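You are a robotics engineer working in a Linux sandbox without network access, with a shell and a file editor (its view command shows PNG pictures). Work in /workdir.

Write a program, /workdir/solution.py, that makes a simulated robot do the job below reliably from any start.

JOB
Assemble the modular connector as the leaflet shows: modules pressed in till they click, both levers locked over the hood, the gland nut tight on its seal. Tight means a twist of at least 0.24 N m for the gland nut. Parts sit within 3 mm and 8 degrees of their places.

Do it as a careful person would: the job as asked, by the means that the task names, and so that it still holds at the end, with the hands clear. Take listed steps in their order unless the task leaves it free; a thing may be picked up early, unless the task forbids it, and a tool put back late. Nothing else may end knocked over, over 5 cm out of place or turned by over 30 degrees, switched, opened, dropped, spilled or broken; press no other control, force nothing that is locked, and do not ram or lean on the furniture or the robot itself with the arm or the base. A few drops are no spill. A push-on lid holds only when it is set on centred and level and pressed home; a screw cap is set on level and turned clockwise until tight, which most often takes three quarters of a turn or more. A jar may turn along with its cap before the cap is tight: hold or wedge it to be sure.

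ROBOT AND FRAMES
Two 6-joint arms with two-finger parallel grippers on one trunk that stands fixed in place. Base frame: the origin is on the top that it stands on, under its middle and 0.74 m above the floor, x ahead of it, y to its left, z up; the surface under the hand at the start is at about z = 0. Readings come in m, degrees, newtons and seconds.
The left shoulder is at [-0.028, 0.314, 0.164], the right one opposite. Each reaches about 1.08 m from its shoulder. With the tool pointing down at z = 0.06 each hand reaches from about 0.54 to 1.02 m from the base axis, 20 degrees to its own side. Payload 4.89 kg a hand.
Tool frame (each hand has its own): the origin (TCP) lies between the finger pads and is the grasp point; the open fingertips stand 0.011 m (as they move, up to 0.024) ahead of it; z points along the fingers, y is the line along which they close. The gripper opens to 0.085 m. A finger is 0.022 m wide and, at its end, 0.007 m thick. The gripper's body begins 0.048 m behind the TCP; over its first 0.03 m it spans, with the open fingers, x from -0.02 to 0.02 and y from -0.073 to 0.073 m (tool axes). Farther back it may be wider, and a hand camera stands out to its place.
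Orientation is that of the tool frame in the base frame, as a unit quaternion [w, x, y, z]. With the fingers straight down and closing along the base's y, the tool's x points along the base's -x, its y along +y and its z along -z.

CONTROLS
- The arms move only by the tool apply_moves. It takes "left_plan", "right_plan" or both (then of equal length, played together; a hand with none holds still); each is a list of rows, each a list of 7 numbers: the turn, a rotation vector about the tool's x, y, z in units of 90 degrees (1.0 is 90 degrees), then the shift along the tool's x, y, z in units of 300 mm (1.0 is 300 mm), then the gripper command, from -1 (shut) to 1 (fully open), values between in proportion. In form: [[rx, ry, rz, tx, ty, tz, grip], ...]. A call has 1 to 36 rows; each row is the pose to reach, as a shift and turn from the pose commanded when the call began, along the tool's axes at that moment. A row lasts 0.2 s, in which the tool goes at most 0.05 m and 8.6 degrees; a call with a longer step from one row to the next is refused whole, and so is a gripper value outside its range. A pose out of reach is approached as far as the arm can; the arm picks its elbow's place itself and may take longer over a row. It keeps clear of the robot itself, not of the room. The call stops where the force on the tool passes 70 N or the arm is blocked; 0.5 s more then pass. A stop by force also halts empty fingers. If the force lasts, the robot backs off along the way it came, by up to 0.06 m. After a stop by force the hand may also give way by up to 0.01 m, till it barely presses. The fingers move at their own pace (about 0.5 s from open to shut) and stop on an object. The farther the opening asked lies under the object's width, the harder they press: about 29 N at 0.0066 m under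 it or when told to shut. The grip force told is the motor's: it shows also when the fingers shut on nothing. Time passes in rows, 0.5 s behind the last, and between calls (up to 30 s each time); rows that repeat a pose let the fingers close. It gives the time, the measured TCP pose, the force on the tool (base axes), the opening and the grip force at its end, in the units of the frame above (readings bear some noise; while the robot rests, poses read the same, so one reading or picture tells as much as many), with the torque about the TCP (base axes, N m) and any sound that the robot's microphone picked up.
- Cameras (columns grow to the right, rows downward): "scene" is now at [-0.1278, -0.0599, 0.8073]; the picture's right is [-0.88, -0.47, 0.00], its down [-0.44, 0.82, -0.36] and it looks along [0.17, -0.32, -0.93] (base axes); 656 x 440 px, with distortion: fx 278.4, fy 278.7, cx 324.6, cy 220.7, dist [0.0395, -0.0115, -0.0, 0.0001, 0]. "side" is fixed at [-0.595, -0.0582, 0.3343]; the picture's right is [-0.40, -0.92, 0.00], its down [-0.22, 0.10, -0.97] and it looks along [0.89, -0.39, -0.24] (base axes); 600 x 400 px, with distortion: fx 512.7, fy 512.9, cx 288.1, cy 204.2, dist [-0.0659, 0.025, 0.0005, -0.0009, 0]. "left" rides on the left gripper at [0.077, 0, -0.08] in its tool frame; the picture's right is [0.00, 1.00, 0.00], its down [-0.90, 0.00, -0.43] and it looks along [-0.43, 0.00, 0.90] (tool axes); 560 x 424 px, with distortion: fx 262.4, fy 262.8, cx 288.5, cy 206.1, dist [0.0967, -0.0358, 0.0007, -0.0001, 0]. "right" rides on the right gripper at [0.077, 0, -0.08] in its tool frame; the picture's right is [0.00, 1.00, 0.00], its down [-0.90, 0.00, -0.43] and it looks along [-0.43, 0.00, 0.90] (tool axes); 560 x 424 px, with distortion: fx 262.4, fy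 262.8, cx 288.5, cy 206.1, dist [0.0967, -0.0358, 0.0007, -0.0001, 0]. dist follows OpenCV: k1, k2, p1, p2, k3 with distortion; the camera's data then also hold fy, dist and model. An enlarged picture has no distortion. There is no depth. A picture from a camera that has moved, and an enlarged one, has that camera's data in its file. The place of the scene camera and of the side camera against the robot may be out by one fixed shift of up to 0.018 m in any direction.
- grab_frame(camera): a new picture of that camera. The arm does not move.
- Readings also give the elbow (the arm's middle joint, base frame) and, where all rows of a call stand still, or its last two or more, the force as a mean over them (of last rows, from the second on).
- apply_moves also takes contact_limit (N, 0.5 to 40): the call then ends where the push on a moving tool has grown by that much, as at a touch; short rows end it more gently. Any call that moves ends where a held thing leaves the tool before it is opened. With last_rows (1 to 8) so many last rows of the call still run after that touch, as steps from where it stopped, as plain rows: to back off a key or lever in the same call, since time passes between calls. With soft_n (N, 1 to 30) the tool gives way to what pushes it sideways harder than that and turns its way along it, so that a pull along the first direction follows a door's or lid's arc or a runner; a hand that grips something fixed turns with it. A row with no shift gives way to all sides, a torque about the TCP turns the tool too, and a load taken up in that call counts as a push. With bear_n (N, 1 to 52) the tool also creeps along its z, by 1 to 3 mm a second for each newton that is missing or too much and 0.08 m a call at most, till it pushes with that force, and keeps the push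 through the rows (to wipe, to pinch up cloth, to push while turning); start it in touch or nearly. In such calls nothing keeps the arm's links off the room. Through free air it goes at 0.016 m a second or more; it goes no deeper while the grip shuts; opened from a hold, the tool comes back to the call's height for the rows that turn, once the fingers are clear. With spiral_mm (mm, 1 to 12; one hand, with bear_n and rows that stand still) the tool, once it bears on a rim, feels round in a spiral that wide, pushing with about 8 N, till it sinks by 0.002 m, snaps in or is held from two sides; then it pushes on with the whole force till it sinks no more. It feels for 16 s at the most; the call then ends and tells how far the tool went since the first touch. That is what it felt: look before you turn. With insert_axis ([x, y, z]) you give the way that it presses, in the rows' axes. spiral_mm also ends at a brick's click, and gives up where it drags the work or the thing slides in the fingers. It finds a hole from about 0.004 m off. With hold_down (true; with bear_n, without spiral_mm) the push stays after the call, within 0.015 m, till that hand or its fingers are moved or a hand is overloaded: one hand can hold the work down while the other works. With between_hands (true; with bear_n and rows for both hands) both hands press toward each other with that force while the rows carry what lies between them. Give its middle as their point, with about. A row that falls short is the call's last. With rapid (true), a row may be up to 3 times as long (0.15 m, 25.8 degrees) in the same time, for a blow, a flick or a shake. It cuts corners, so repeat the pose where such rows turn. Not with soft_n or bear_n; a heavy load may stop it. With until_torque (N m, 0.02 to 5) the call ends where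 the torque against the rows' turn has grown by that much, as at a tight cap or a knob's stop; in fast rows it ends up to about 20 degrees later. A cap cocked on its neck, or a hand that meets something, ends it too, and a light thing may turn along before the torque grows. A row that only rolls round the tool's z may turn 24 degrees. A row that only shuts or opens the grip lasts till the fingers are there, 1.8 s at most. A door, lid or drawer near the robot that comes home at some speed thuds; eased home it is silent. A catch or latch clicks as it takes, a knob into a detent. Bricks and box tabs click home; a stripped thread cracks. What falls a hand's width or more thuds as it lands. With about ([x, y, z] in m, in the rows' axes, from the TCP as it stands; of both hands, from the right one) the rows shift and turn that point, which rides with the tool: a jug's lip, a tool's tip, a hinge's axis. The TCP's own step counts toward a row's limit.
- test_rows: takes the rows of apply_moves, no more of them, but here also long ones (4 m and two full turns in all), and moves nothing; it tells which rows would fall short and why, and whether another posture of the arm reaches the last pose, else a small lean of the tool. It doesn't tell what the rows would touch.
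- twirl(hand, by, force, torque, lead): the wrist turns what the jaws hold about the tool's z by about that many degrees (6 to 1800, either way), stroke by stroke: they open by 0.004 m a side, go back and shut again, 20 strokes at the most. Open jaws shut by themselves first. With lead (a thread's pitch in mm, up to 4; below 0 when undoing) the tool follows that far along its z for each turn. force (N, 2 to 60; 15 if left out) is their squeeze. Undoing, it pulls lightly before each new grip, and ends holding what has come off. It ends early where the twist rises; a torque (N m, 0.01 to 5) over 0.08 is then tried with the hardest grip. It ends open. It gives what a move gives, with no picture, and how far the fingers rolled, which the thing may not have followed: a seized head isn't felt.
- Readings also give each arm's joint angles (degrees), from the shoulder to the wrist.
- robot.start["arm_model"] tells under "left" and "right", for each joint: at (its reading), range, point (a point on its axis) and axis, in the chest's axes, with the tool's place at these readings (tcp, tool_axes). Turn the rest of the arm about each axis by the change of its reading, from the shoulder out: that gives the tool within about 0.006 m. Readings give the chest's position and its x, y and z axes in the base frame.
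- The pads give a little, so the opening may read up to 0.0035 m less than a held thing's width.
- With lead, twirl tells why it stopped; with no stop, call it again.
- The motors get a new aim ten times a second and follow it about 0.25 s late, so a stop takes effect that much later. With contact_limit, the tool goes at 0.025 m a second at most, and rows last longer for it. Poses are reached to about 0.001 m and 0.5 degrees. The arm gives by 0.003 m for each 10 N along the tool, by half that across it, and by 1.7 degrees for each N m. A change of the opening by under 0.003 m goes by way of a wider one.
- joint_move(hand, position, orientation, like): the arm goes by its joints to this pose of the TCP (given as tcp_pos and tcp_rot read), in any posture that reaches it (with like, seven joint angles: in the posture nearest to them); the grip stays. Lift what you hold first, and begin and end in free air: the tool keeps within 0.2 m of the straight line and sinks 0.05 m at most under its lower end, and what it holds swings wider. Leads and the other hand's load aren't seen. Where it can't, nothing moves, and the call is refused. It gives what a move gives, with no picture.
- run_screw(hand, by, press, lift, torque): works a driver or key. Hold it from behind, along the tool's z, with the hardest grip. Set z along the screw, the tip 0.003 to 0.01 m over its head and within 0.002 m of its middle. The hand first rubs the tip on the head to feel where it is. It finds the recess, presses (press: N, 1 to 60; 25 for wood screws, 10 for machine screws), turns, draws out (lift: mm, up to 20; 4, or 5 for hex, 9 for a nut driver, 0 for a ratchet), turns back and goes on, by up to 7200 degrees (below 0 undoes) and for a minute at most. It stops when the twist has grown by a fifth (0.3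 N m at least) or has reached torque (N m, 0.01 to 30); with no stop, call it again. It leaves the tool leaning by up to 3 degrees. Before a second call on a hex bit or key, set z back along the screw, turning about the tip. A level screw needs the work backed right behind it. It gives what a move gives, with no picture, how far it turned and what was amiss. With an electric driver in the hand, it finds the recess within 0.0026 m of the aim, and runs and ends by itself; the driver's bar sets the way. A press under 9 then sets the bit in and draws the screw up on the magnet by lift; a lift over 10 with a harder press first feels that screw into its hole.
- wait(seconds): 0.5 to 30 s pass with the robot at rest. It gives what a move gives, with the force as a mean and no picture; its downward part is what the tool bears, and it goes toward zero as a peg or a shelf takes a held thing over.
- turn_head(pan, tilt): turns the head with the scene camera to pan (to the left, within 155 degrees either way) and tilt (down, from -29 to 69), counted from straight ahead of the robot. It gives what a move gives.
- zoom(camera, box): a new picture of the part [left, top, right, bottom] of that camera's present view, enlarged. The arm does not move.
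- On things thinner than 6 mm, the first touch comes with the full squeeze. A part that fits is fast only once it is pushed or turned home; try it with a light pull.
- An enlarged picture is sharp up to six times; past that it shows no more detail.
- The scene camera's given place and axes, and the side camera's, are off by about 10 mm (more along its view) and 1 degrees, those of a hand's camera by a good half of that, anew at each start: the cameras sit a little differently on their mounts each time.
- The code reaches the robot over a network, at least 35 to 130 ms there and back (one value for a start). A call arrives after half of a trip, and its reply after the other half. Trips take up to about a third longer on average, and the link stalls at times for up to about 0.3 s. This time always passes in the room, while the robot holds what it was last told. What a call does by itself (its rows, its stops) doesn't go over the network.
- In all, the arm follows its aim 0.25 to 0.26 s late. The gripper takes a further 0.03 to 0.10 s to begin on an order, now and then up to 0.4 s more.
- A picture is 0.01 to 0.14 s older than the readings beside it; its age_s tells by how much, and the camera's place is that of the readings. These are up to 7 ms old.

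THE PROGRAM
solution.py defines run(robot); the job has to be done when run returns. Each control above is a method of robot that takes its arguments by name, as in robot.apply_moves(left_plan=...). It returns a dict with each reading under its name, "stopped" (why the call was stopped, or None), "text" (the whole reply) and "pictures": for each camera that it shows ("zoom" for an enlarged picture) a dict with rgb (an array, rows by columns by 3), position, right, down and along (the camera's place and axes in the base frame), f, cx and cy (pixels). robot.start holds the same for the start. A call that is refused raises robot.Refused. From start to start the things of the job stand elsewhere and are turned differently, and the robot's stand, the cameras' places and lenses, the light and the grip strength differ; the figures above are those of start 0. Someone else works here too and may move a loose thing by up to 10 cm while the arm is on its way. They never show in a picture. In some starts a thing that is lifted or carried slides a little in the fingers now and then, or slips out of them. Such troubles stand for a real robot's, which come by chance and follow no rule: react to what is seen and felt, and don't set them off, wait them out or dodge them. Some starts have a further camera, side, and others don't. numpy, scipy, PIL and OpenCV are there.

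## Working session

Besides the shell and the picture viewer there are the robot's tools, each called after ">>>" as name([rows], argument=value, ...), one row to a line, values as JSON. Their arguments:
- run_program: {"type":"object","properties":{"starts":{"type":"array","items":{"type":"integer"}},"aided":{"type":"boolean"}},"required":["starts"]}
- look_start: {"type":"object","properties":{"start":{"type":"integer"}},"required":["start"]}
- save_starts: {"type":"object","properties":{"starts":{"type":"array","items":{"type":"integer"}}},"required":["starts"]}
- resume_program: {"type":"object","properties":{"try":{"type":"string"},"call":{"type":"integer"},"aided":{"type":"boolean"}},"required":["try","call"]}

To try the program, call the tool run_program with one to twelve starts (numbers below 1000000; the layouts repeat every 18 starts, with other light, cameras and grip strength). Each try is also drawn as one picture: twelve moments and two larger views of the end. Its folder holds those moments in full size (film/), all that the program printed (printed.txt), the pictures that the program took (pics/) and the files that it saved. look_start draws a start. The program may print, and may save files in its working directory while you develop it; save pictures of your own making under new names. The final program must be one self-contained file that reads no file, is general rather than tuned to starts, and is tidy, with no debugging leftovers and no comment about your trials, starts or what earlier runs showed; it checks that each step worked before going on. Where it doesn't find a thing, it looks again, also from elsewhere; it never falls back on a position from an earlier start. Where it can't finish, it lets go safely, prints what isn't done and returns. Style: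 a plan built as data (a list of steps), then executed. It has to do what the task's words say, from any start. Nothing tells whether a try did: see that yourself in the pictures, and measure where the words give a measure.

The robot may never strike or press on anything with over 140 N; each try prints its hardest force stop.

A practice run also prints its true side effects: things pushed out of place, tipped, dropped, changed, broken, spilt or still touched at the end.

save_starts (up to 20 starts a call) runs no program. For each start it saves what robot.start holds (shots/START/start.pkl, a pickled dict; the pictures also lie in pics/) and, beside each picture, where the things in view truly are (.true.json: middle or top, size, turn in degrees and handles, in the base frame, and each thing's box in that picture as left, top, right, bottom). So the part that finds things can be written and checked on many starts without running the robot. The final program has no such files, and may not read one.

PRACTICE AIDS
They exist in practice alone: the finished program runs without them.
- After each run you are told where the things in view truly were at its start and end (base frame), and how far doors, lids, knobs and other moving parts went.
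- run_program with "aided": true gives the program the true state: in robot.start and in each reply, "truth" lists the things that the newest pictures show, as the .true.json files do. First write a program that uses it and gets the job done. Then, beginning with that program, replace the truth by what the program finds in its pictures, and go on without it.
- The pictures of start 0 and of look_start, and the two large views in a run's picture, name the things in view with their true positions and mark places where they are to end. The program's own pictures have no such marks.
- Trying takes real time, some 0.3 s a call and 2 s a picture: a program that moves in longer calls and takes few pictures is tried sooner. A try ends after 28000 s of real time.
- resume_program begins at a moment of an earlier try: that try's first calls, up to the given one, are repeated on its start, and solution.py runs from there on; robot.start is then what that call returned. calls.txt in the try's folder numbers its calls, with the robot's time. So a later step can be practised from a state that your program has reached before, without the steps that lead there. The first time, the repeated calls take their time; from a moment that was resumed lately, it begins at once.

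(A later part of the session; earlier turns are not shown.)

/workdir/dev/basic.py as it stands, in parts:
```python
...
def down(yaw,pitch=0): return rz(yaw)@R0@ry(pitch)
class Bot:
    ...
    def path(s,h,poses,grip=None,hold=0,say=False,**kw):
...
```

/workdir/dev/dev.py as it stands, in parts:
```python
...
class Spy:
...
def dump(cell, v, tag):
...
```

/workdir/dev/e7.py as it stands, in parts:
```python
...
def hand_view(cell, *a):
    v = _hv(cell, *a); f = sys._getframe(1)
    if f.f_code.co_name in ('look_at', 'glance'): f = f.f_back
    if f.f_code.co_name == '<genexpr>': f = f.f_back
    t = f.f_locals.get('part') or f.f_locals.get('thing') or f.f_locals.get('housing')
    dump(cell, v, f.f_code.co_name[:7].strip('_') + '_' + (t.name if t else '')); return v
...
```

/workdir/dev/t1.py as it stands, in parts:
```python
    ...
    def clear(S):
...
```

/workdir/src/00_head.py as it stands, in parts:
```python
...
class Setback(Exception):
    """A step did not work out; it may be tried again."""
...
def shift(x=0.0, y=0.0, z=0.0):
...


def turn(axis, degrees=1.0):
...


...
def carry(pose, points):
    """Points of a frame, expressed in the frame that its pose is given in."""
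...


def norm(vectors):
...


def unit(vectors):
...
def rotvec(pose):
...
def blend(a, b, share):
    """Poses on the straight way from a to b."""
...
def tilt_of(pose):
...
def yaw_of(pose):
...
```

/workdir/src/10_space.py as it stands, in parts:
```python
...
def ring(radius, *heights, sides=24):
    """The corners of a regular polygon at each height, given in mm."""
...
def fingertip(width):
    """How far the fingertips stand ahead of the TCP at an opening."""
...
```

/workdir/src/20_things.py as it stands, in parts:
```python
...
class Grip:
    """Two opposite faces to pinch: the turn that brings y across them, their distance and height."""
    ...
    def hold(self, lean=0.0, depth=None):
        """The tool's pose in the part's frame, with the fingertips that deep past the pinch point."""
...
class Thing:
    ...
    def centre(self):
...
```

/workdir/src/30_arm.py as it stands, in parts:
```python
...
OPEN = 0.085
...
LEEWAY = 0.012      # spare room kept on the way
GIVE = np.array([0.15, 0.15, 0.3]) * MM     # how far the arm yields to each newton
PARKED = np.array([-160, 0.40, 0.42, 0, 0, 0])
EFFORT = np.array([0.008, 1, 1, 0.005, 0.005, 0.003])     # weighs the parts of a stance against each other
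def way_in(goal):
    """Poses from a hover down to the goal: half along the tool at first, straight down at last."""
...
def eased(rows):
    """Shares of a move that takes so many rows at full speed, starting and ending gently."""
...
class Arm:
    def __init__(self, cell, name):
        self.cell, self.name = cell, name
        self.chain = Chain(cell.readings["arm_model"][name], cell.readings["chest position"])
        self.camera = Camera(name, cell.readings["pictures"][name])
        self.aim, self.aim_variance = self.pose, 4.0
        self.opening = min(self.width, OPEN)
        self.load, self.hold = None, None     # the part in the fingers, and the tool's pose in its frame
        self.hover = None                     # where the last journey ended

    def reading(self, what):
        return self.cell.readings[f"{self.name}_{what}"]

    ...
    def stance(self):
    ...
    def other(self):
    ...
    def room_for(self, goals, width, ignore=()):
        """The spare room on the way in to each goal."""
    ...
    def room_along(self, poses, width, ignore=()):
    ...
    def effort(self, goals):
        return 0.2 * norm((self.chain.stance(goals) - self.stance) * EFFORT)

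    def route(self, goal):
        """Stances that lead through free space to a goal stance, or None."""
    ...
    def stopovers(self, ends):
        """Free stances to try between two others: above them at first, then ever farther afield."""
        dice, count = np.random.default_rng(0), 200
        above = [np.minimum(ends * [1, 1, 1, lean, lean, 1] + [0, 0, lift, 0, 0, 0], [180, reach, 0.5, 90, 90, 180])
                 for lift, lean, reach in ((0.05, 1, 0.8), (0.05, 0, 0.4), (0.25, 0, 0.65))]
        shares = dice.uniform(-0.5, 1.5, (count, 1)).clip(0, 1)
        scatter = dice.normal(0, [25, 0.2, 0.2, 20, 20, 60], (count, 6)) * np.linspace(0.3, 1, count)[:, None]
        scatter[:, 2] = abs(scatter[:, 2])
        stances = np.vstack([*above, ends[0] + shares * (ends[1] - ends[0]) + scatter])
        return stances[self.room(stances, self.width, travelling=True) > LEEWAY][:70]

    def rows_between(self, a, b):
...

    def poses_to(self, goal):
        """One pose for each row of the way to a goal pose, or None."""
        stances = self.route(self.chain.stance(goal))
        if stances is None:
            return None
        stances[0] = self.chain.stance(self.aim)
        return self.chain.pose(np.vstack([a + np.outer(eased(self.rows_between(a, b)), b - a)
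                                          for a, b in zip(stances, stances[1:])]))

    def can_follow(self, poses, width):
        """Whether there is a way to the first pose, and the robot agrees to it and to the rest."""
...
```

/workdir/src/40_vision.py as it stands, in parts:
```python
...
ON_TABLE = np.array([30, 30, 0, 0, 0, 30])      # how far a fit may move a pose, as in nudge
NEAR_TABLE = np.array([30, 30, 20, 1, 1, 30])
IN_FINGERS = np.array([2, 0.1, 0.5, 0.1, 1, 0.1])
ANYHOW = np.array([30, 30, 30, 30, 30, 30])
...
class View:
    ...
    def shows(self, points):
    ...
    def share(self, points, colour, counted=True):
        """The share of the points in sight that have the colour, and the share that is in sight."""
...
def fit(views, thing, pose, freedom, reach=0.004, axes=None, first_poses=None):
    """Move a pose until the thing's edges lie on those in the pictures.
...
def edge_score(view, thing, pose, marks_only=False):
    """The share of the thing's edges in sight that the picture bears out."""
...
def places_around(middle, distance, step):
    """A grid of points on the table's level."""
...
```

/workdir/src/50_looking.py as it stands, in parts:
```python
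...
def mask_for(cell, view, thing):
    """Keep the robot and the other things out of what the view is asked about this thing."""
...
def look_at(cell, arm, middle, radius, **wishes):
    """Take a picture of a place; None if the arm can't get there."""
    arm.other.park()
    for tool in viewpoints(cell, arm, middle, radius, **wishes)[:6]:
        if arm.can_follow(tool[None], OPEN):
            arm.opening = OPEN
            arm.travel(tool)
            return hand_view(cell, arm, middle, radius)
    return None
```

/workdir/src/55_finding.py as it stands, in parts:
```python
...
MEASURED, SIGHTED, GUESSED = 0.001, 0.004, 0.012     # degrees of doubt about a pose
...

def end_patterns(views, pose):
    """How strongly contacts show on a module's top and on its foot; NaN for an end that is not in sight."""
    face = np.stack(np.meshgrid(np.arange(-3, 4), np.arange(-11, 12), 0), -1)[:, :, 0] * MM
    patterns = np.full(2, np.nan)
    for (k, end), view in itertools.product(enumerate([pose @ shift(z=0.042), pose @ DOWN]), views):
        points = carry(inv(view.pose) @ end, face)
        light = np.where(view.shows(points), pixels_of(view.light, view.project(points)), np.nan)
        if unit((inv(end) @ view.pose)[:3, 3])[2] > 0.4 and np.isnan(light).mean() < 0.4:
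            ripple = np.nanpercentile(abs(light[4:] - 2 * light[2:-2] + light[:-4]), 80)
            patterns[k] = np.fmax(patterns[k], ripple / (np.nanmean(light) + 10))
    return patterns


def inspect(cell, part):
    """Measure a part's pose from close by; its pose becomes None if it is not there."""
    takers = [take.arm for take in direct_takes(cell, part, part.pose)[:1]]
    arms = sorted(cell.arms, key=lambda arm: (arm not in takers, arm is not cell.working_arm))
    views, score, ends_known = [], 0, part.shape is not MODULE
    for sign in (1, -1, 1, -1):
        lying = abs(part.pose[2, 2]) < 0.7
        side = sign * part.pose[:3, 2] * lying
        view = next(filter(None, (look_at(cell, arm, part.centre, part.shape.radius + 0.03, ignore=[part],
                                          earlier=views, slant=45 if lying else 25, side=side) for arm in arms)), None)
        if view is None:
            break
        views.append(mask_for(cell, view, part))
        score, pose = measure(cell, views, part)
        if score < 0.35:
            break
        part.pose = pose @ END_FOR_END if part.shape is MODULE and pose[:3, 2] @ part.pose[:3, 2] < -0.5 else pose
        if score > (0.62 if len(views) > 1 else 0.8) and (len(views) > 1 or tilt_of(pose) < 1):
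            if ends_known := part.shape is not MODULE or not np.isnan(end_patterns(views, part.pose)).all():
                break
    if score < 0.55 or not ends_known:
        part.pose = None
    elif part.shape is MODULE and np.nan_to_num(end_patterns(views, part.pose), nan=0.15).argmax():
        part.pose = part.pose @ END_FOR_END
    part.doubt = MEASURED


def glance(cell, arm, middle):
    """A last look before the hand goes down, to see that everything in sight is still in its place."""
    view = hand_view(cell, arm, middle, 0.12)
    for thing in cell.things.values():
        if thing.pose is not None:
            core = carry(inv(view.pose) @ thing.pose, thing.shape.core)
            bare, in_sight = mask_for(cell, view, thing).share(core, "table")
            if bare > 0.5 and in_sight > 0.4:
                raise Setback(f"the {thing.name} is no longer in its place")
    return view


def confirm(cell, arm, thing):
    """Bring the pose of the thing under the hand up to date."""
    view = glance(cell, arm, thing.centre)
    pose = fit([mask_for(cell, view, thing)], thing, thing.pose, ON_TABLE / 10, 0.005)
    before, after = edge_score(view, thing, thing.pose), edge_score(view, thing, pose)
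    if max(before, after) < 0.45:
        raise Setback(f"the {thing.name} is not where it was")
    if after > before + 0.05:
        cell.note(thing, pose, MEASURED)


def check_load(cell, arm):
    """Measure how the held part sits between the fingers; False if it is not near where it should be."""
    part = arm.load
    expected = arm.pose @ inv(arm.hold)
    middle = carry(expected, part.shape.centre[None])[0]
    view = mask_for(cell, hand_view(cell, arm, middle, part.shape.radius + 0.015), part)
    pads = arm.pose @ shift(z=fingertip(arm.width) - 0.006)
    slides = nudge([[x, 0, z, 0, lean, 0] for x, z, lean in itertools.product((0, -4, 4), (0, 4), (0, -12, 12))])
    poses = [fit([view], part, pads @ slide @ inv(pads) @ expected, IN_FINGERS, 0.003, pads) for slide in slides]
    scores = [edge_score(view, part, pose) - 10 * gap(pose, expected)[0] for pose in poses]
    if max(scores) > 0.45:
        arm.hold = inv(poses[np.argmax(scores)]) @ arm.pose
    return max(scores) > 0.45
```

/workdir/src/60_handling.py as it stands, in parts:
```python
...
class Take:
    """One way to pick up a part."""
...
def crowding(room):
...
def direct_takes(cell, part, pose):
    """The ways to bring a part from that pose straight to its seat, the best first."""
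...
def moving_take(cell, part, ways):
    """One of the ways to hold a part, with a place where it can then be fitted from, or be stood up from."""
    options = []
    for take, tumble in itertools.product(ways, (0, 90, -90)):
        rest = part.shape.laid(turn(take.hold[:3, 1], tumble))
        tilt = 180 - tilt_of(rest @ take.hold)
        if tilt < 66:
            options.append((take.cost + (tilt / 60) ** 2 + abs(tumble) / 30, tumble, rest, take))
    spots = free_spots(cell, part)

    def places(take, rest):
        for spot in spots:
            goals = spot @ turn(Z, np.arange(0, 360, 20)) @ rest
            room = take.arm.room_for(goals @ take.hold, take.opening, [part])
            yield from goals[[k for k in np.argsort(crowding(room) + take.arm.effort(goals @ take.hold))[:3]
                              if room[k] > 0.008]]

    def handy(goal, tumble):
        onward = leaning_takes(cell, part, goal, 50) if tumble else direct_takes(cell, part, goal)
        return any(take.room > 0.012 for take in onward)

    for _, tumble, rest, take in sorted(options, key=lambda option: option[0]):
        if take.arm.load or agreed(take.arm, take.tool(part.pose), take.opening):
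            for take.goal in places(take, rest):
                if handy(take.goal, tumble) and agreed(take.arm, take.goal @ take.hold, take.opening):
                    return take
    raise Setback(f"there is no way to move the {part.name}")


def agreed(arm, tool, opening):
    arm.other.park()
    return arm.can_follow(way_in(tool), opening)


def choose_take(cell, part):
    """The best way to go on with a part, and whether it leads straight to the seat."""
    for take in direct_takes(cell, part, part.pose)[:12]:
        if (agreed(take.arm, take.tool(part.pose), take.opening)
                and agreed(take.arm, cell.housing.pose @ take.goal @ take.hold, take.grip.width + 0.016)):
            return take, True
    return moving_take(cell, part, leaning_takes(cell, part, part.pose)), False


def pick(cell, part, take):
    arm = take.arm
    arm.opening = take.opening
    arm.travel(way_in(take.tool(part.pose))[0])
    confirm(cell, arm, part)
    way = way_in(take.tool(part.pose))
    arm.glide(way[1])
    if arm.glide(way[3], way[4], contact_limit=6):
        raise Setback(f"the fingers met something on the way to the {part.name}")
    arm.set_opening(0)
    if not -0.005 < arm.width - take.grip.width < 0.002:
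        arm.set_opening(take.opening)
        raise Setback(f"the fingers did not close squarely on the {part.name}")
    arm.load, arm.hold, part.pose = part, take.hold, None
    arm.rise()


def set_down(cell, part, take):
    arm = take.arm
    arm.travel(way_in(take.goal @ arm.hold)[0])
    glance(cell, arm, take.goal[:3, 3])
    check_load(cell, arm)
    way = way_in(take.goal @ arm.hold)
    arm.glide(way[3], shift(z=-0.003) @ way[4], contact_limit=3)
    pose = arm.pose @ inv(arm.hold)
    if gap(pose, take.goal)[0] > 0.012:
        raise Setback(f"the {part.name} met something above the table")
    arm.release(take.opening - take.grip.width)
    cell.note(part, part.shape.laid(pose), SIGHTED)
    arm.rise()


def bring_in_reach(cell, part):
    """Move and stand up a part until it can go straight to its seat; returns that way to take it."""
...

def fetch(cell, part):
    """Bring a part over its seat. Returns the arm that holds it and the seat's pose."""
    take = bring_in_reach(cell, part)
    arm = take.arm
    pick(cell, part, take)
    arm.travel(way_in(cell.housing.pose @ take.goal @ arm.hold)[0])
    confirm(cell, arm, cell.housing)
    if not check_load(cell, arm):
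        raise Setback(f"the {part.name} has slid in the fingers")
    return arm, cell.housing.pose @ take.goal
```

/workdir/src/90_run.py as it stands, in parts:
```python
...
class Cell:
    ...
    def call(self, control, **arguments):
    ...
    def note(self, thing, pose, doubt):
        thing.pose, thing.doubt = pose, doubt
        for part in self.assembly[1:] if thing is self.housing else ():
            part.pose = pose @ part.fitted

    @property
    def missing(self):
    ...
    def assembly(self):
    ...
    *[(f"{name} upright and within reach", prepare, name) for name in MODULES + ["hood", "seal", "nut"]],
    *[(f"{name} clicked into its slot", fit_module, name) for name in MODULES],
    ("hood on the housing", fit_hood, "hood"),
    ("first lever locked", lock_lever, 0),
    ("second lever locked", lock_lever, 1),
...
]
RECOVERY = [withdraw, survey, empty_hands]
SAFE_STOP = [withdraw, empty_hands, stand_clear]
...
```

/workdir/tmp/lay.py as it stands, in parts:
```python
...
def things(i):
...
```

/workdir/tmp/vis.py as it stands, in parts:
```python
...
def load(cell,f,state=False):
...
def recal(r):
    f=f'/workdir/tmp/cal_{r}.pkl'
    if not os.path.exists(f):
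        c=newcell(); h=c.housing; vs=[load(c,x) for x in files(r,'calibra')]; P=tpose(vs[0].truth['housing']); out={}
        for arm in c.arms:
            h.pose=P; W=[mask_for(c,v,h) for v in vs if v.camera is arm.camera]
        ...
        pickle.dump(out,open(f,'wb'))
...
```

```bash
cd /workdir && cat runs/01[568]*/log.txt | grep TEST | sed 's/.*(row [0-9]*: //' | cut -c1-40 | sed 's/[0-9]\.[0-9]*//g' | sort | uniq -c; cat runs/01[568]*/calls.txt | grep -c test_rows; cat tmp/mock.py tmp/all.sh
```

```text
      9 joint 6 at its end (1 is at the shoulder
376
import lib,time
from lib import *
import lay
NAMES={'connector housing':'housing','connector hood':'hood','gland seal':'seal','gland nut':'nut','grey power module':'grey module','orange signal module':'orange module','green data module':'green module','blue air module':'blue module','leaflet':'leaflet','module board':'board'}
def layout(i):
    th={}
    for k in sorted(map(int,os.listdir('/workdir/shots')),reverse=True):
        if k%18==i: th.update(lay.things(k))
    out={}
    for n,t in th.items():
        if n not in NAMES: continue
        P=shift(*t['centre'][:2],t['foot_top_z'][0])@turn(Z,t['yaw'])
        if t['tilt']>45: P=shift(*t['centre'])@turn(Z,t['yaw'])@(turn(Y,90) if t['centre'][2]<0.01 else turn(X,90))@shift(z=-0.021)
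        out[NAMES[n]]=P
    out.setdefault('leaflet',shift(-0.166,-0.05)@turn(Z,89)); out.setdefault('board',out['housing']@shift(-0.3 if i in(0,7,9) else -0.22,-0.05 if i in(0,7,9) else 0)); out.setdefault('seal',shift(0.1,0.05))
    return out
class Mock:
    class Refused(Exception): pass
    def __init__(s,i,truth=None):
        s.start=pickle.load(open(f'/workdir/shots/{i if i!=13 else 31}/start.pkl','rb')); s.truth=truth or layout(i)
        s.T={h:rpose(s.start,h) for h in CH}; s.w={h:0.085 for h in CH}; s.t=0; s.calls=0; s.held=None; s.picks=[]; s.turned=0
    def reply(s,stopped=None):
        r={'stopped':stopped,'t':s.t,'text':''}
        for h,T in s.T.items():
            q=Rotation.from_matrix(T[:3,:3]).as_quat(); r.update({h+'_tcp_pos':T[:3,3].tolist(),h+'_tcp_rot':[q[3],*q[:3]],h+'_grip_width':s.w[h],h+'_contact_force':[0,0,0],h+'_moment':[0,0,0.4]})
        return r
    def test_rows(s,**k): return {'text':'every row is in reach'}
    def wait(s,**k): return s.reply()
    def apply_moves(s,left_plan=None,right_plan=None,**k):
        h='left' if left_plan else 'right'; rows=np.array(left_plan or right_plan); assert 1<=len(rows)<=36
        P=np.concatenate([s.T[h][None],s.T[h]@nudge(np.c_[rows[:,3:6]*300,rows[:,:3]*90])]); d,a=gap(P[:-1],P[1:])
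        assert d.max()<=0.05 and (a.max()<=8.6 or a.max()<=24 and abs(rows[:,[0,1,3,4,5]]).max()<1e-6),(d.max(),a.max())
        s.T[h]=P[-1]; s.t+=0.2*len(rows)+0.7; s.calls+=1; w=(rows[-1,6]+1)*0.0425; st=None
        if k.get('contact_limit')==7: s.T[h]=blend(P[-2],P[-1],-0.5); st='force'
        if k.get('bear_n') in(25,30): s.T[h]=shift(z=-0.025 if k['bear_n']==25 else -0.003)@s.T[h]
        if 'until_torque' in k:
            s.turned+=a.sum(); st='torque' if s.turned>1100 else None
        if s.held and s.held[0]==h:
            s.truth[s.held[1]]=s.T[h]@s.held[2]
            if w>0.001: s.held=None; s.w[h]=w
        else:
            if w<0.001 and s.w[h]>0.001:
                tip=carry(s.T[h],np.array([[x,0,0.021] for x in(-0.01,0,0.01)]))
                for n,t in s.cell.things.items():
                    if t.shape.grips and (t.fitted is None or n=='nut') and clearance([b.at(s.truth[n]) for b in t.shape.solids],tip)<0.0:
                        rel=inv(s.T[h])@s.truth[n]; s.held=(h,n,rel); w=np.ptp(carry(rel,next(b for b in t.shape.solids if b.at(s.truth[n]).distance(tip).min()<0).corners)[:,1]); s.picks.append(f'{h[0]}:{n.split()[0]}@{180-tilt_of(s.T[h]):.0f}' if t.fitted is None else '.')
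            s.w[h]=w
        return s.reply(st)
def survey(cell,_=None):
    cell.robot.cell=cell
    for arm in cell.arms:
        if arm.pose[2,3]<0.34: arm.glide(shift(z=0.34-arm.pose[2,3])@arm.aim)
    for arm in cell.arms: arm.park()
    for n,t in cell.things.items(): t.pose=cell.robot.truth[n]; t.doubt=0.005
def inspect(cell,part,*a): part.pose=cell.robot.truth[part.name]; part.doubt=0.001
lib.survey=survey; lib.inspect=inspect; lib.confirm=lambda *a:None; lib.check_load=lambda *a:None; lib.print=lambda *a:None
if __name__=='__main__':
  for i in map(int,sys.argv[1:]):
    m=Mock(i); t=time.time()
    try: run(m); e='ok'
    except Setback as x: e=x
    print(i,e,f'cpu {time.time()-t:.0f} sim {m.t:.0f} calls {m.calls}',' '.join(m.picks),flush=True)
OMP_NUM_THREADS=1 timeout 550 python3 mock.py $(seq 0 8) > m1.txt 2>&1 & OMP_NUM_THREADS=1 timeout 550 python3 mock.py $(seq 9 17) > m2.txt 2>&1; wait; cat m1.txt m2.txt
```

```bash
cd /workdir && python3 - <<'EOF'
def sub(p, *pairs):
    s=open(p).read()
    for a,b in pairs:
        assert s.count(a)==1,(p,a,s.count(a)); s=s.replace(a,b)
    open(p,'w').write(s)
def cut(p,a,b,new):
    s=open(p).read(); i=s.index(a); j=s.index(b,i) if b else len(s); open(p,'w').write(s[:i]+new+s[j:])
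open('tmp/ed.py','w').write('''import os; os.chdir('/workdir')
import glob
def _p(p): return glob.glob('src/%s*'%p)[0] if p[0].isdigit() else p
def sub(p, *pairs):
    p=_p(p); s=open(p).read()
    for a,b in pairs:
        assert s.count(a)==1,(p,a,s.count(a)); s=s.replace(a,b)
    open(p,'w').write(s)
def cut(p,a,b,new):
    p=_p(p); s=open(p).read(); i=s.index(a); j=s.index(b,i) if b else len(s); open(p,'w').write(s[:i]+new+s[j:])
''')
p='src/30_arm.py'
sub(p,("np.array([0.15, 0.15, 0.3]) * MM","np.array([0.2, 0.2, 0.5]) * MM"),
("# where the last journey ended\n","# where the last journey ended\n        self.trail = []                       # the stances by which it came from its parking place\n        self.snags = []                       # poses at which it was held up\n"),
('''        return 0.2 * norm((self.chain.stance(goals) - self.stance) * EFFORT)
''','''        """The cost of going to each goal; it is high where the arm was held up before."""
        snags = sum((distance < 0.12) & (angle < 12) for distance, angle in (gap(snag, goals) for snag in self.snags))
        return 0.2 * norm((self.chain.stance(goals) - self.stance) * EFFORT) + 1.5 * snags
'''),
('"""Free stances to try between two others: above them at first, then ever farther afield."""','"""Free stances to try between two others: above them, ever farther afield, and back the way it came."""'),
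("return stances[self.room(stances, self.width, travelling=True) > LEEWAY][:70]","return [*stances[self.room(stances, self.width, travelling=True) > LEEWAY][:70], *self.trail[::-1]]"))
cut(p,"    def poses_to(self, goal):",None,'''    def can_travel(self, goal):
        self.other.park()
        return self.route(self.chain.stance(goal)) is not None

    # -- moves

    def play(self, poses, **options):
        """Go through the poses, one a row. Returns why the move was stopped, if it was."""
        poses = np.asarray(poses)
        while len(poses):
            count = min([36, len(poses), *np.flatnonzero(gap(self.aim, poses)[1] > 165)])
            steps, last = inv(self.aim) @ poses[:count], poses[count - 1]
            rows = np.c_[rotvec(steps) / 90, steps[:, :3, 3] / 0.3, np.full(count, 2 * self.opening / OPEN - 1)]
            stopped = self.cell.call("apply_moves", **{self.name + "_plan": rows.tolist()}, **options)["stopped"]
            distance, angle = gap(last, self.pose)
            strayed = distance > 0.012 or angle > 4
            self.track(last, restart=bool(stopped) or strayed or "bear_n" in options)
            self.check_grip()
            if stopped and "left the tool" in stopped:     # also said of what shut fingers merely touched
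                count = max(1, gap(self.aim, poses[:count])[0].argmin())
            elif stopped and options:
                return stopped
            elif stopped or strayed and "bear_n" not in options:
                raise self.held_up(stopped or "it fell short")
            poses = poses[count:]
        return None

    def held_up(self, reason):
        self.snags.append(self.pose)
        return Setback(f"the {self.name} arm was held up: {reason}")

    def track(self, goal, restart):
        """Rows count from the commanded pose, which is not reported; it is filtered from the readings."""
        moved = gap(self.aim, goal)[0]
        if restart:
            self.aim, self.aim_variance = shift(*-self.force * GIVE) @ self.pose, 4.0
        elif norm(self.force) < 4 and moved > 0.003:
            variance = self.aim_variance + (3 * moved) ** 2
            gain = variance / (variance + 0.25)
            self.aim, self.aim_variance = blend(goal, self.pose, gain), variance * (1 - gain)
        else:
            self.aim = goal

    def check_grip(self):
        if self.load and self.width < min(grip.width for grip in self.load.shape.grips) - 0.008:
            lost, self.load = self.load, None
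            raise Setback(f"the {lost.name} slipped out of the fingers")

    def glide(self, *goals, pace=0.03, **options):
        """Go in straight lines through the goals."""
        poses = []
        for a, b in zip((self.aim, *goals), goals):
            distance, angle = gap(a, b)
            poses += list(blend(a, b, eased(max(distance / pace, angle / 8))))
        return self.play(poses, **options)

    def trim(self, goal):
        """Take up the last millimetre by which the hand has missed a goal."""
        miss = (goal - self.pose)[:3, 3]
        if norm(miss[:2]) > 0.3 * MM:
            self.play([shift(*miss[:2].clip(-0.002, 0.002)) @ self.aim] * 2)

    def travel(self, goal):
        stances = self.route(self.chain.stance(goal))
        if stances is None:
            raise Setback(f"the {self.name} arm has no free way")
        self.hover, self.trail = None, self.trail + list(stances[:-1].copy())
        stances[0] = self.chain.stance(self.aim)
        self.play(self.chain.pose(np.vstack([a + np.outer(eased(self.rows_between(a, b)), b - a)
                                             for a, b in zip(stances, stances[1:])])))
        self.hover = goal

    def set_opening(self, opening):
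        if abs(opening - self.opening) > 0.001:
            self.opening = opening
            self.play([self.aim] * 2)

    def bear(self, force, rows, **options):
        return self.play([self.aim] * rows, bear_n=force, **options)

    def release(self, margin=0.012):
        self.load = None
        self.set_opening(min(self.width + margin, OPEN))

    def rise(self):
        if self.hover is not None and (climb := (self.hover - self.aim)[:3, 3])[2] > 0.005:
            self.glide(shift(z=min(climb[2], 0.02)) @ self.aim, shift(*climb) @ self.aim)

    def park(self):
        if norm((self.stance - PARKED) * EFFORT) > 0.02:
            self.travel(self.chain.pose(PARKED))
        self.trail = []
''')
sub('src/50_looking.py',("arm.can_follow(tool[None], OPEN)","arm.can_travel(tool)"))
p='src/55_finding.py'
cut(p,"def end_patterns(","def inspect(",'''def contacts_shown(views, part):
    """How well contacts show on a module's top and on its foot; NaN for an end that is not in sight."""
    scores = np.full(2, np.nan)
    for (k, pose), view in itertools.product(enumerate([part.pose, part.pose @ END_FOR_END]), views):
        top = inv(view.pose) @ pose @ shift(z=0.042)
        if unit(inv(top)[:3, 3])[2] > 0.4 and view.shows(carry(top, ring(6, 0))).mean() > 0.6:
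            pose = fit([view], part.close_up, pose, ANYHOW / 100, 0.0015)
            scores[k] = np.fmax(scores[k], edge_score(view, part.close_up, pose, marks_only=True))
    return scores


''')
sub(p,("np.isnan(end_patterns(views, part.pose))","np.isnan(contacts_shown(views, part))"),("np.nan_to_num(end_patterns(views, part.pose), nan=0.15)","np.nan_to_num(contacts_shown(views, part), nan=0.45)"))
cut(p,"def glance(",None,'''def glance(cell, arm, middle):
    """A last look before the hand goes down. What is no longer in its place goes missing."""
    view = hand_view(cell, arm, middle, 0.12)
    for thing in cell.things.values():
        if thing.pose is not None and thing.fitted is None:
            core = carry(inv(view.pose) @ thing.pose, thing.shape.core)
            bare, in_sight = mask_for(cell, view, thing).share(core, "table")
            if bare > 0.5 and in_sight > 0.4:
                if not (arm.load and thing.shape.grips):
                    raise Setback(f"the {thing.name} is no longer in its place")
                thing.pose = None
    return view


def confirm(cell, view, thing):
    """Bring the pose of the thing under the hand up to date."""
    pose = fit([mask_for(cell, view, thing)], thing.close_up, thing.pose, ON_TABLE / 10, 0.004)
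    before, after = edge_score(view, thing, thing.pose), edge_score(view, thing, pose)
    if max(before, after) < 0.45:
        raise Setback(f"the {thing.name} is not where it should be")
    if after > before - 0.05:
        cell.note(thing, pose, MEASURED)


def check_load(cell, arm):
    """Measure how the held part sits between the fingers; False if it is not near where it should be."""
    part, expected = arm.load.close_up, arm.pose @ inv(arm.hold)
    view = hand_view(cell, arm, carry(expected, part.shape.centre[None])[0], part.shape.radius + 0.015)
    pads = arm.pose @ shift(z=fingertip(arm.width) - 0.006)
    fits = []
    for lean, x, drop in itertools.product((0, -4, 4, -15, 15), (0, -0.004, 0.004), (0, 0.004, 0.008)):
        guess = shift(z=-drop) @ pads @ shift(x) @ turn(Y, lean) @ inv(pads) @ expected
        pose = fit([view], part, guess, IN_FINGERS * [1, 1, 1, 1, bool(lean), 1], 0.002, pads)
        fits.append((edge_score(view, part, pose) - 5 * gap(pose, expected)[0] - 0.08 * bool(lean), pose))
        if fits[-1][0] > 0.85:
            break
    score, pose = max(fits, key=lambda found: found[0])
    if score > 0.45:
        arm.hold = inv(pose) @ arm.pose
    return score > 0.45
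''')
sub('src/40_vision.py',("IN_FINGERS = np.array([2, 0.1, 0.5, 0.1, 1, 0.1])","IN_FINGERS = np.array([2, 1, 1, 0, 2, 0.1])"))
p='src/60_handling.py'
sub(p,("agreed(take.arm, take.tool(part.pose), take.opening):\n            for","approachable(take.arm, take.tool(part.pose)):\n            for"),
("agreed(take.arm, take.goal @ take.hold, take.opening)","approachable(take.arm, take.goal @ take.hold)"),
('''def agreed(arm, tool, opening):
    arm.other.park()
    return arm.can_follow(way_in(tool), opening)''','''def approachable(arm, *tools):
    return all(arm.can_travel(way_in(tool)[0]) for tool in tools)'''),
('''        if (agreed(take.arm, take.tool(part.pose), take.opening)
                and agreed(take.arm, cell.housing.pose @ take.goal @ take.hold, take.grip.width + 0.016)):''','''        if approachable(take.arm, take.tool(part.pose), cell.housing.pose @ take.goal @ take.hold):'''),
("    confirm(cell, arm, part)\n","    confirm(cell, glance(cell, arm, part.centre), part)\n"),
('''raise Setback(f"the fingers met something on the way to the {part.name}")''','''raise arm.held_up(f"the fingers met something on the way to the {part.name}")'''),
('''raise Setback(f"the fingers did not close squarely on the {part.name}")''','''raise arm.held_up(f"the fingers did not close squarely on the {part.name}")'''),
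('''raise Setback(f"the {part.name} met something above the table")''','''raise arm.held_up(f"the {part.name} met something above the table")'''),
("    glance(cell, arm, take.goal[:3, 3])\n",'''    view = mask_for(cell, hand_view(cell, arm, take.goal[:3, 3], 0.12), None)
    if view.share(carry(inv(view.pose), places_around(take.goal[:3, 3], 0.05, 0.005)), "table")[0] < 0.8:
        raise arm.held_up(f"the place for the {part.name} is not clear")
'''),
("def fetch(cell, part):\n    \"\"\"Bring a part over its seat.","def fetch(cell, part, base):\n    \"\"\"Bring a part over its seat on the base."),
("    confirm(cell, arm, cell.housing)\n","    confirm(cell, glance(cell, arm, base.centre), base)\n"))
p='src/90_run.py'
sub(p,('''        thing.pose, thing.doubt = pose, doubt
        for part in self.assembly[1:] if thing is self.housing else ():
            part.pose = pose @ part.fitted
''','''        """Record a thing's pose; the pieces of the connector move as one."""
        thing.pose, thing.doubt = pose, doubt
        if thing in self.assembly:
            self.housing.pose = pose if thing is self.housing else pose @ inv(thing.fitted)
            for part in self.assembly[1:]:
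                part.pose = self.housing.pose @ part.fitted
'''),("RECOVERY = [withdraw, survey, empty_hands]","RECOVERY = [withdraw, empty_hands, survey]"))
EOF
cat > src/70_steps.py <<'EOF'


# ---------------------------------------------------------------- the steps of the job

def go_over(cell, tools, opening, landmark):
    """Have a hand above one of these poses, given in the housing's frame. Returns the arm and that pose."""
    arm = cell.working_arm
    distances, angles = gap(arm.pose, cell.housing.pose @ tools)
    if distances.min() < 0.03:
        return arm, cell.housing.pose @ tools[angles.argmin()]
    options = [(crowding(room) + arm.effort(cell.housing.pose @ tool), arm, tool) for arm in cell.arms
               for room, tool in zip(arm.room_for(cell.housing.pose @ tools, opening, cell.assembly), tools) if room > 0]
    for _, arm, tool in sorted(options, key=lambda option: option[0]):
        if approachable(arm, cell.housing.pose @ tool):
            arm.opening = OPEN
            arm.travel(way_in(cell.housing.pose @ tool)[0])
            confirm(cell, glance(cell, arm, landmark.centre), landmark)
            return arm, cell.housing.pose @ tool
    raise Setback("the connector cannot be reached")


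def prepare(cell, name):
    part = cell.things[name]
    if part.pose is None or tilt_of(part.pose) > 30 or not direct_takes(cell, part, part.pose):
        bring_in_reach(cell, part)


def put_in_place(cell, part, base, rim, slack, force):
    """Fetch a part, lower it past the rim that stands so high over its seat, push it down and let go."""
    arm, seat = fetch(cell, part, base)
    tool = seat @ arm.hold
    above = shift(z=rim + 0.002) @ tool
    arm.glide(shift(z=0.012) @ above)
    if not arm.glide(above, contact_limit=5):
        arm.trim(above)
    arm.bear(5, 6 + round(rim / 0.003))
    if (arm.pose - tool)[2, 3] > slack:
        arm.bear(8, 3, spiral_mm=3)
    if (arm.pose - tool)[2, 3] > slack:
        raise Setback(f"the {part.name} did not go down into its place")
    if force:
        arm.bear(force, 10)
    arm.release()
    part.fitted = inv(cell.housing.pose) @ seat
    cell.note(part, seat, MEASURED)
    return arm


def check_seated(cell, arm, part, base):
    """Rise, and see that the part sits where it belongs on its base."""
    arm.rise()
    view = glance(cell, arm, base.centre)
    confirm(cell, view, base)
    pose = fit([mask_for(cell, view, part)], part, part.pose, ON_TABLE / 10, 0.003)
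    if edge_score(view, part, pose) < 0.45 or gap(pose, part.pose)[0] > 0.002:
        part.fitted = None
        raise Setback(f"the {part.name} does not sit in its place")


def fit_module(cell, name):
    """Put a module into its slot and push on its top; its height then tells that it has clicked in."""
    part = cell.things[name]
    if part.fitted is None:
        put_in_place(cell, part, cell.housing, rim=0.023, slack=0.019, force=25)
    pushes = part.fitted @ shift(x=part.aside) @ HALF_TURNS @ Grip(0, 0, 0.042, 0).hold()
    arm, tool = go_over(cell, pushes, 0, cell.housing)
    arm.glide(shift(z=0.025) @ tool)
    arm.set_opening(0)
    arm.glide(shift(z=0.001) @ tool, contact_limit=8)
    for force in (25, 45):
        arm.bear(force, 8)
        if (proud := (arm.pose - tool)[2, 3]) < 0.001:
            break
    arm.rise()
    if abs(proud) > 0.002:
        part.fitted = None
        raise Setback(f"the {name} has not clicked in")


def fit_hood(cell, name):
    part = cell.things[name]
    if part.fitted is None:
        arm = put_in_place(cell, part, cell.housing, rim=0.026, slack=0.0055, force=0)
        check_seated(cell, arm, part, cell.housing)


def lever_stroke(roll):
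    """Tool poses, in the housing's frame, in which shut fingers lift a lever's handle along its arc.

    The track, in mm, is that of the fingertips' inner edge. The tool leans outward so as to wedge
    under the handle, and may roll to one side to keep the arm clear.
    """
    track = [(84, 90), (84, 65), (84, 40), (82, 17), (78, 17), (75.5, 17.5)]
    for angle in np.arange(4, 51, 3):
        overlap, bearing = 9 - 0.1 * angle, np.radians(2.5 + angle)
        track.append((30.9 + 46 * np.cos(bearing) - 0.26 * overlap, 23.2 + 46 * np.sin(bearing) - 0.97 * overlap))
    x, z = np.array(track + [(56, 56), (53, 56)]).T * MM
    lean = np.minimum(7.5 * np.arange(len(x)), 15)
    return shift(x, 0, z + 0.1 * MM * abs(roll)) @ turn(Y, lean) @ turn(X, roll) @ shift(0.011, 0, fingertip(0)) @ DOWN


def lock_lever(cell, side):
    options = []
    for arm, roll, flip in itertools.product(cell.arms, range(-30, 31, 10), HALF_TURNS):
        stroke = HALF_TURNS[side] @ lever_stroke(roll) @ flip
        room = arm.room_along(cell.housing.pose @ stroke, 0, cell.assembly)
        if room > 0:
            options.append((crowding(room) + abs(roll) / 30 + arm.effort(cell.housing.pose @ stroke[2]), arm, stroke))
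    for _, arm, stroke in sorted(options, key=lambda option: option[0]):
        if arm.can_travel(cell.housing.pose @ stroke[0]):
            break
    else:
        raise Setback("a lever cannot be reached")
    arm.opening = OPEN
    arm.travel(cell.housing.pose @ stroke[0])
    confirm(cell, glance(cell, arm, cell.housing.centre), cell.housing)
    stroke = cell.housing.pose @ stroke
    arm.set_opening(0)
    arm.glide(stroke[2])
    if arm.glide(stroke[3], contact_limit=6):
        raise arm.held_up("the fingers met something beside the lever")
    stopped = arm.play(stroke[4:15], contact_limit=20) or arm.play(stroke[15:], contact_limit=7)
    left = gap(arm.pose, stroke[-1])[0]
    arm.glide(stroke[1], stroke[0])
    if not stopped or not 0.002 < left < 0.007:
        raise Setback("the lever did not stop in its locked place")


def fit_seal(cell, name):
    part, hood = cell.things[name], cell.things["hood"]
    if part.fitted is None:
        arm = put_in_place(cell, part, hood, rim=0.013, slack=0.009, force=0)
        check_seated(cell, arm, part, hood)


def free_turn(cell, arm, tool, sign):
    """How far the open hand can turn one way about its axis."""
    angles = np.arange(0, 340, 10)
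    stances = arm.chain.stance(tool @ turn(Z, sign * angles))
    stances[:, 5] = np.unwrap(stances[:, 5], period=360)
    blocked = np.flatnonzero(arm.room(stances, 0.046, cell.assembly) < 0.008)
    return angles[max(blocked[0] - 1, 0)] if len(blocked) else angles[-1]


def fit_nut(cell, name):
    """Set the nut on its thread and turn it, stroke by stroke, until the wrist feels the twist asked for."""
    part, hood = cell.things[name], cell.things["hood"]
    if part.fitted is None:
        put_in_place(cell, part, hood, rim=0.015, slack=0.0055, force=0)
    arm, tool = go_over(cell, part.fitted @ NUT.twins @ NUT.grips[0].hold(depth=0.0095), 0.046, hood)
    back, forth = -free_turn(cell, arm, tool, -1), free_turn(cell, arm, tool, 1)
    angle, turned, twist = 0, 0, 0
    while twist < TIGHT and turned < 2000 and forth - back > 60:
        begin = angle - (angle - back) // 60 * 60
        arm.set_opening(0.046)
        arm.glide(tool @ turn(Z, angle))
        arm.play(tool @ turn(Z, angle + (begin - angle) * eased((angle - begin) / 8)))
        arm.trim(tool)
        arm.set_opening(0)
        stopped = arm.play(arm.aim @ turn(Z, np.arange(0, forth - begin, 6)), bear_n=5, until_torque=0.25)
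        angle = begin + (yaw_of(inv(tool @ turn(Z, begin)) @ arm.aim) + 10) % 360 - 10
        while stopped and twist < TIGHT and angle < forth:
            arm.play(arm.aim @ turn(Z, [2, 4, 4, 4, 4]))
            angle, twist = angle + 4, arm.reading("moment")[2]
        turned += angle - begin
    arm.set_opening(0.046)
    arm.rise()
    if twist < TIGHT:
        raise Setback("the nut did not become tight")


def withdraw(cell, _=None):
    for arm in cell.arms:
        if arm.load is None and arm.opening < arm.width - 0.004:
            arm.release()
        arm.rise()


def empty_hands(cell, _=None):
    for arm in cell.arms:
        if part := arm.load:
            grip = min(part.shape.grips, key=lambda grip: abs(grip.width - arm.width))
            held = Take(0, arm, grip, shift(), arm.hold, grip.width + 0.02, 0)
            set_down(cell, part, moving_take(cell, part, [held]))


def stand_clear(cell, _=None):
    for arm in cell.arms:
        arm.park()
EOF
python3 - <<'EOF'
import sys; sys.path.insert(0,'/workdir/tmp')
from ed import *
sub('70',("\ndef go_over(","\nTIGHT = 0.38     # N m on the nut: the 0.24 that is asked for, and a margin for the sensor's noise\n\n\ndef go_over("))
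sub('60',('''        inspect(cell, part)
        if part.pose is None:''','''        if part.pose is not None:
            inspect(cell, part)
        if part.pose is None:'''))
EOF
cat > dev/full.py <<'EOF'

ATTEMPTS = 5
def f1(a): return '[' + ' '.join('%.1f' % x for x in np.ravel(a)) + ']'
def terr(cell, t, pose=None):
    k = cell.robot.truth.get(t.name); pose = t.pose if pose is None else pose
    if pose is None: return 'NONE true %s' % (k and (k['centre'], k['tilt']),)
    c = carry(pose, t.shape.centre[None])[0]
    if k is None: return 'at %s tilt %.0f yaw %.0f' % (f1(c * 1e3), tilt_of(pose), yaw_of(pose))
    return 'err %s z %.0f tilt %.1f/%s yaw %.1f/%.0f' % (f1((c - k['centre']) * 1e3), c[2] * 1e3, tilt_of(pose), k['tilt'], yaw_of(pose), k['yaw'])
_hv, _sv, _in, _cf, _cl, _su, _pk, _sd, _run, _pp, _cs = hand_view, scene_view, inspect, confirm, check_load, survey, pick, set_down, run, put_in_place, check_seated
def hand_view(cell, *a):
    v = _hv(cell, *a); f = sys._getframe(1)
    if f.f_code.co_name in ('look_at', 'glance'): f = f.f_back
    if f.f_code.co_name == '<genexpr>': f = f.f_back
    t = f.f_locals.get('part') or f.f_locals.get('thing') or f.f_locals.get('housing')
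    dump(cell, v, f.f_code.co_name[:7].strip('_') + '_' + (t.name if t else '')); return v
def scene_view(cell):
    v = _sv(cell); dump(cell, v, 'scene')
    if cell.housing.pose is not None:
        for t in cell.missing:
            if k := cell.robot.truth.get(t.name): print('  LOST', t.name, 'in housing frame', f1(carry(inv(cell.housing.pose), np.array([k['centre']])) * 1e3), 'tilt', k['tilt'])
    return v
def inspect(cell, part):
    _in(cell, part); print('  inspect', cell.robot.n, part.name, terr(cell, part))
def confirm(cell, view, t):
    old = t.pose; _cf(cell, view, t); print('  confirm', cell.robot.n, t.name, f1((t.pose - old)[:2, 3] * 1e3), '%.2f' % edge_score(view, t, t.pose), terr(cell, t))
def check_load(cell, arm):
    old = arm.hold; r = _cl(cell, arm); d = inv(arm.hold) @ old
    print('  load', cell.robot.n, arm.load.name, r, f1((inv(arm.hold) - inv(old))[:3, 3] * 1e3), 'lean %.1f' % rotvec(d)[1], terr(cell, arm.load, arm.pose @ inv(arm.hold))); return r
def pick(cell, part, take):
    print('  pick', cell.robot.n, part.name, take.arm.name, 'tilt', round(180 - tilt_of(take.tool(part.pose))), 'room', round(take.room, 3), 'w', take.grip.width, 'open', round(take.opening, 3)); _pk(cell, part, take)
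def tracer(frame, event, arg):
    if event == 'return' and (names := WATCH.get(frame.f_code.co_name)):
        try: print('  =', frame.f_code.co_name, f1(eval(names, globals(), dict(frame.f_locals))))
        except Exception: pass
WATCH = {'fit_module': 'proud*1e3', 'lock_lever': 'left*1e3, arm.stance[3:5].max()', 'fit_nut': 'back, forth, turned, twist*100', 'check_seated': 'gap(pose, part.pose)[0]*1e3, edge_score(view, part, pose)*100', 'put_in_place': '(arm.pose - tool)[:3, 3]*1e3'}
def run(robot):
    spy = Spy(robot); M = sys.monitoring; M.use_tool_id(3, 'w')
    M.register_callback(3, M.events.PY_RETURN, lambda code, off, val: tracer(sys._getframe(1), 'return', val))
    for f in (fit_module, lock_lever, fit_nut, _cs, _pp): M.set_local_events(3, f.__code__, M.events.PY_RETURN)
    try: _run(spy)
    except Exception: traceback.print_exc(file=sys.stdout)
    print('real', round(time.time() - spy.t0), 'cpu', round(time.process_time()))
    sys.__stdout__.write(''.join(l for l in open('log.txt') if l.startswith(('setback', 'NOT', 'real', 'Trace')))[:500])
EOF
bash build.sh; python3 -m pyflakes solution.py 2>/dev/null | grep -v redefin | head; python3 --version
```

```text
Python 3.13.15
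```

>>> run_program(starts=[17,2,3,1], aided=true)

```text
start 17: the program ran to its end; ended at 4700 s after 1055 calls; force stops 0; side effects: none; picture: runs/020_start17/film.png
truly, at the start (base frame, m): connector housing middle [0.164, 0.055, 0.024], turned 97.0 degrees; connector hood middle [0.252, 0.278, 0.037], turned -86.0 degrees; gland seal middle [0.132, 0.291, 0.011], turned 40.0 degrees; grey power module middle [0.343, -0.103, 0.021], turned 72.0 degrees; orange signal module middle [0.316, -0.055, 0.021], turned 131.0 degrees; green data module middle [0.314, 0.151, 0.021], turned 115.0 degrees; blue air module middle [0.273, -0.209, 0.021], turned 88.0 degrees; gland nut middle [0.002, 0.144, 0.011], turned -73.0 degrees; module board middle [0.18, -0.17, 0.009], turned 90.0 degrees
truly, at the end (base frame, m): connector housing middle [0.164, 0.055, 0.024], turned 97.0 degrees; connector hood middle [0.252, 0.278, 0.037], turned -86.0 degrees; gland seal middle [0.132, 0.291, 0.011], turned 40.0 degrees; grey power module middle [0.167, 0.028, 0.045], turned -83.0 degrees; orange signal module middle [0.316, -0.055, 0.021], turned 131.0 degrees; green data module middle [0.314, 0.151, 0.021], turned 115.0 degrees; blue air module middle [0.273, -0.209, 0.021], turned 88.0 degrees; gland nut middle [0.002, 0.144, 0.011], turned -73.0 degrees
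truly, parts that move: right locking lever turns from 0 (shut) to 50 (open) degrees: 50 at the start, 50 to 50 on the way, 50 at the end; left locking lever turns from 0 (shut) to 50 (open) degrees: 50 at the start, 50 to 50 on the way, 50 at the end
setback: the left arm was held up: it fell short
setback: not found: grey module
setback: not found: grey module
setback: not found: grey module
setback: not found: grey module
NOT DONE: grey module clicked into its slot
NOT DONE: orange module clicked into its slot
NOT DONE: green module clicked into its slot
NOT DONE: blue module clicked into its slot
NOT DONE: hood on the housing
NOT DONE: first lever locked
NOT DONE: second lever locked
NOT DONE: seal in the gland
NOT DONE: gland nut tight
N

start 2: the program ran to its end; ended at 129 s after 47 calls; force stops 0; side effects: x2 nut is still touched; picture: runs/020_start2/film.png
truly, at the start (base frame, m): connector housing middle [0.162, 0.201, 0.024], turned -90.0 degrees; connector hood middle [0.255, 0.001, 0.037], turned -21.0 degrees; gland seal middle [0.044, 0.201, 0.011], turned 153.0 degrees; grey power module middle [0.273, 0.16, 0.021], turned -25.0 degrees; orange signal module middle [0.342, 0.386, 0.021], turned -58.0 degrees; green data module middle [0.271, 0.318, 0.021], turned -35.0 degrees; blue air module middle [0.27, 0.381, 0.021], turned -58.0 degrees; gland nut middle [0.08, 0.064, 0.011], turned 134.0 degrees; leaflet middle [0.501, 0.29, 0.133], turned -85.0 degrees; right locking lever middle [0.162, 0.141, 0.026], turned to 50.0 degrees (shut 0.0, open 50.0); left locking lever middle [0.163, 0.26, 0.026], turned to 50.0 degrees (shut 0.0, open 50.0); module board middle [0.17, 0.42, 0.009], turned -90.0 degrees
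truly, at the end (base frame, m): connector housing middle [0.162, 0.201, 0.024], turned -90.0 degrees; connector hood middle [0.255, 0.001, 0.037], turned -21.0 degrees; gland seal middle [0.044, 0.201, 0.011], turned 153.0 degrees; grey power module middle [0.273, 0.16, 0.021], turned -25.0 degrees; orange signal module middle [0.342, 0.386, 0.021], turned -58.0 degrees; green data module middle [0.271, 0.318, 0.021], turned -35.0 degrees; blue air module middle [0.27, 0.381, 0.021], turned -58.0 degrees; gland nut middle [0.338, 0.081, 0.096], turned 40.0 degrees; right locking lever middle [0.162, 0.141, 0.026], turned to 50.0 degrees (shut 0.0, open 50.0); leaflet middle [0.501, 0.29, 0.133], turned -85.0 degrees; left locking lever middle [0.163, 0.26, 0.026], turned to 50.0 degrees (shut 0.0, open 50.0); module board middle [0.17, 0.42, 0.009], turned -90.0 degrees
truly, parts that move: right locking lever turns from 0 (shut) to 50 (open) degrees: 50 at the start, 50 to 50 on the way, 50 at the end; left locking lever turns from 0 (shut) to 50 (open) degrees: 50 at the start, 50 to 50 on the way, 50 at the end
Traceback (most recent call last):
real 76 cpu 11

start 3: the program ran to its end; ended at 152 s after 49 calls; force stops 0; side effects: x2 module power is still touched; picture: runs/020_start3/film.png
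truly, at the start (base frame, m): connector housing middle [0.204, 0.308, 0.024], turned -133.0 degrees; connector hood middle [0.059, 0.15, 0.037], turned -47.0 degrees; gland seal middle [0.018, 0.243, 0.011], turned -83.0 degrees; grey power module middle [0.541, 0.496, 0.021], turned 8.0 degrees; orange signal module middle [0.519, 0.371, 0.021], turned -78.0 degrees; green data module middle [0.246, 0.168, 0.021], turned 32.0 degrees; blue air module middle [0.345, 0.285, 0.021], turned -19.0 degrees; gland nut middle [0.188, 0.042, 0.011], turned -93.0 degrees; module board middle [0.346, 0.46, 0.009], turned -135.0 degrees; leaflet middle [0.433, 0.062, 0.133], turned -134.0 degrees; left locking lever middle [0.245, 0.351, 0.026], turned to 50.0 degrees (shut 0.0, open 50.0); right locking lever middle [0.164, 0.264, 0.026], turned to 50.0 degrees (shut 0.0, open 50.0)
truly, at the end (base frame, m): connector housing middle [0.204, 0.308, 0.024], turned -133.0 degrees; connector hood middle [0.059, 0.15, 0.037], turned -47.0 degrees; gland seal middle [0.018, 0.243, 0.011], turned -83.0 degrees; grey power module middle [0.179, 0.136, 0.104], turned 0.0 degrees; orange signal module middle [0.519, 0.371, 0.021], turned -78.0 degrees; green data module middle [0.246, 0.168, 0.021], turned 32.0 degrees; blue air module middle [0.345, 0.285, 0.021], turned -19.0 degrees; gland nut middle [0.188, 0.042, 0.011], turned -93.0 degrees; right locking lever middle [0.164, 0.264, 0.026], turned to 50.0 degrees (shut 0.0, open 50.0); left locking lever middle [0.245, 0.351, 0.026], turned to 50.0 degrees (shut 0.0, open 50.0); leaflet middle [0.433, 0.062, 0.133], turned -134.0 degrees; module board middle [0.346, 0.46, 0.009], turned -135.0 degrees
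truly, parts that move: left locking lever turns from 0 (shut) to 50 (open) degrees: 50 at the start, 50 to 50 on the way, 50 at the end; right locking lever turns from 0 (shut) to 50 (open) degrees: 50 at the start, 50 to 50 on the way, 50 at the end
Traceback (most recent call last):
real 81 cpu 10

start 1: the program ran to its end; ended at 167 s after 54 calls; force stops 0; side effects: x2 module power is still touched; picture: runs/020_start1/film.png
truly, at the start (base frame, m): connector housing middle [0.205, 0.29, 0.024], turned -135.0 degrees; connector hood middle [0.161, 0.088, 0.037], turned -158.0 degrees; gland seal middle [0.087, 0.154, 0.011], turned -37.0 degrees; grey power module middle [0.335, 0.357, 0.007], turned -15.0 degrees; orange signal module middle [0.337, 0.285, 0.021], turned 68.0 degrees; green data module middle [0.29, 0.376, 0.021], turned -119.0 degrees; blue air module middle [0.341, 0.509, 0.007], turned -101.0 degrees; gland nut middle [0.273, 0.208, 0.011], turned 63.0 degrees; leaflet middle [0.419, 0.061, 0.133], turned -130.0 degrees; module board middle [0.382, 0.447, 0.009], turned -164.0 degrees
truly, at the end (base frame, m): connector housing middle [0.205, 0.29, 0.024], turned -135.0 degrees; connector hood middle [0.161, 0.088, 0.037], turned -158.0 degrees; gland seal middle [0.087, 0.154, 0.011], turned -37.0 degrees; grey power module middle [0.148, -0.131, 0.106], turned 40.0 degrees; orange signal module middle [0.337, 0.285, 0.021], turned 68.0 degrees; green data module middle [0.29, 0.376, 0.021], turned -119.0 degrees; blue air module middle [0.341, 0.509, 0.007], turned -101.0 degrees; gland nut middle [0.273, 0.208, 0.011], turned 63.0 degrees; leaflet middle [0.419, 0.061, 0.133], turned -130.0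 degrees; right locking lever middle [0.163, 0.248, 0.026], turned to 50.0 degrees (shut 0.0, open 50.0)
truly, parts that move: left locking lever turns from 0 (shut) to 50 (open) degrees: 50 at the start, 50 to 50 on the way, 50 at the end; right locking lever turns from 0 (shut) to 50 (open) degrees: 50 at the start, 50 to 50 on the way, 50 at the end
Traceback (most recent call last):
real 88 cpu 10
```

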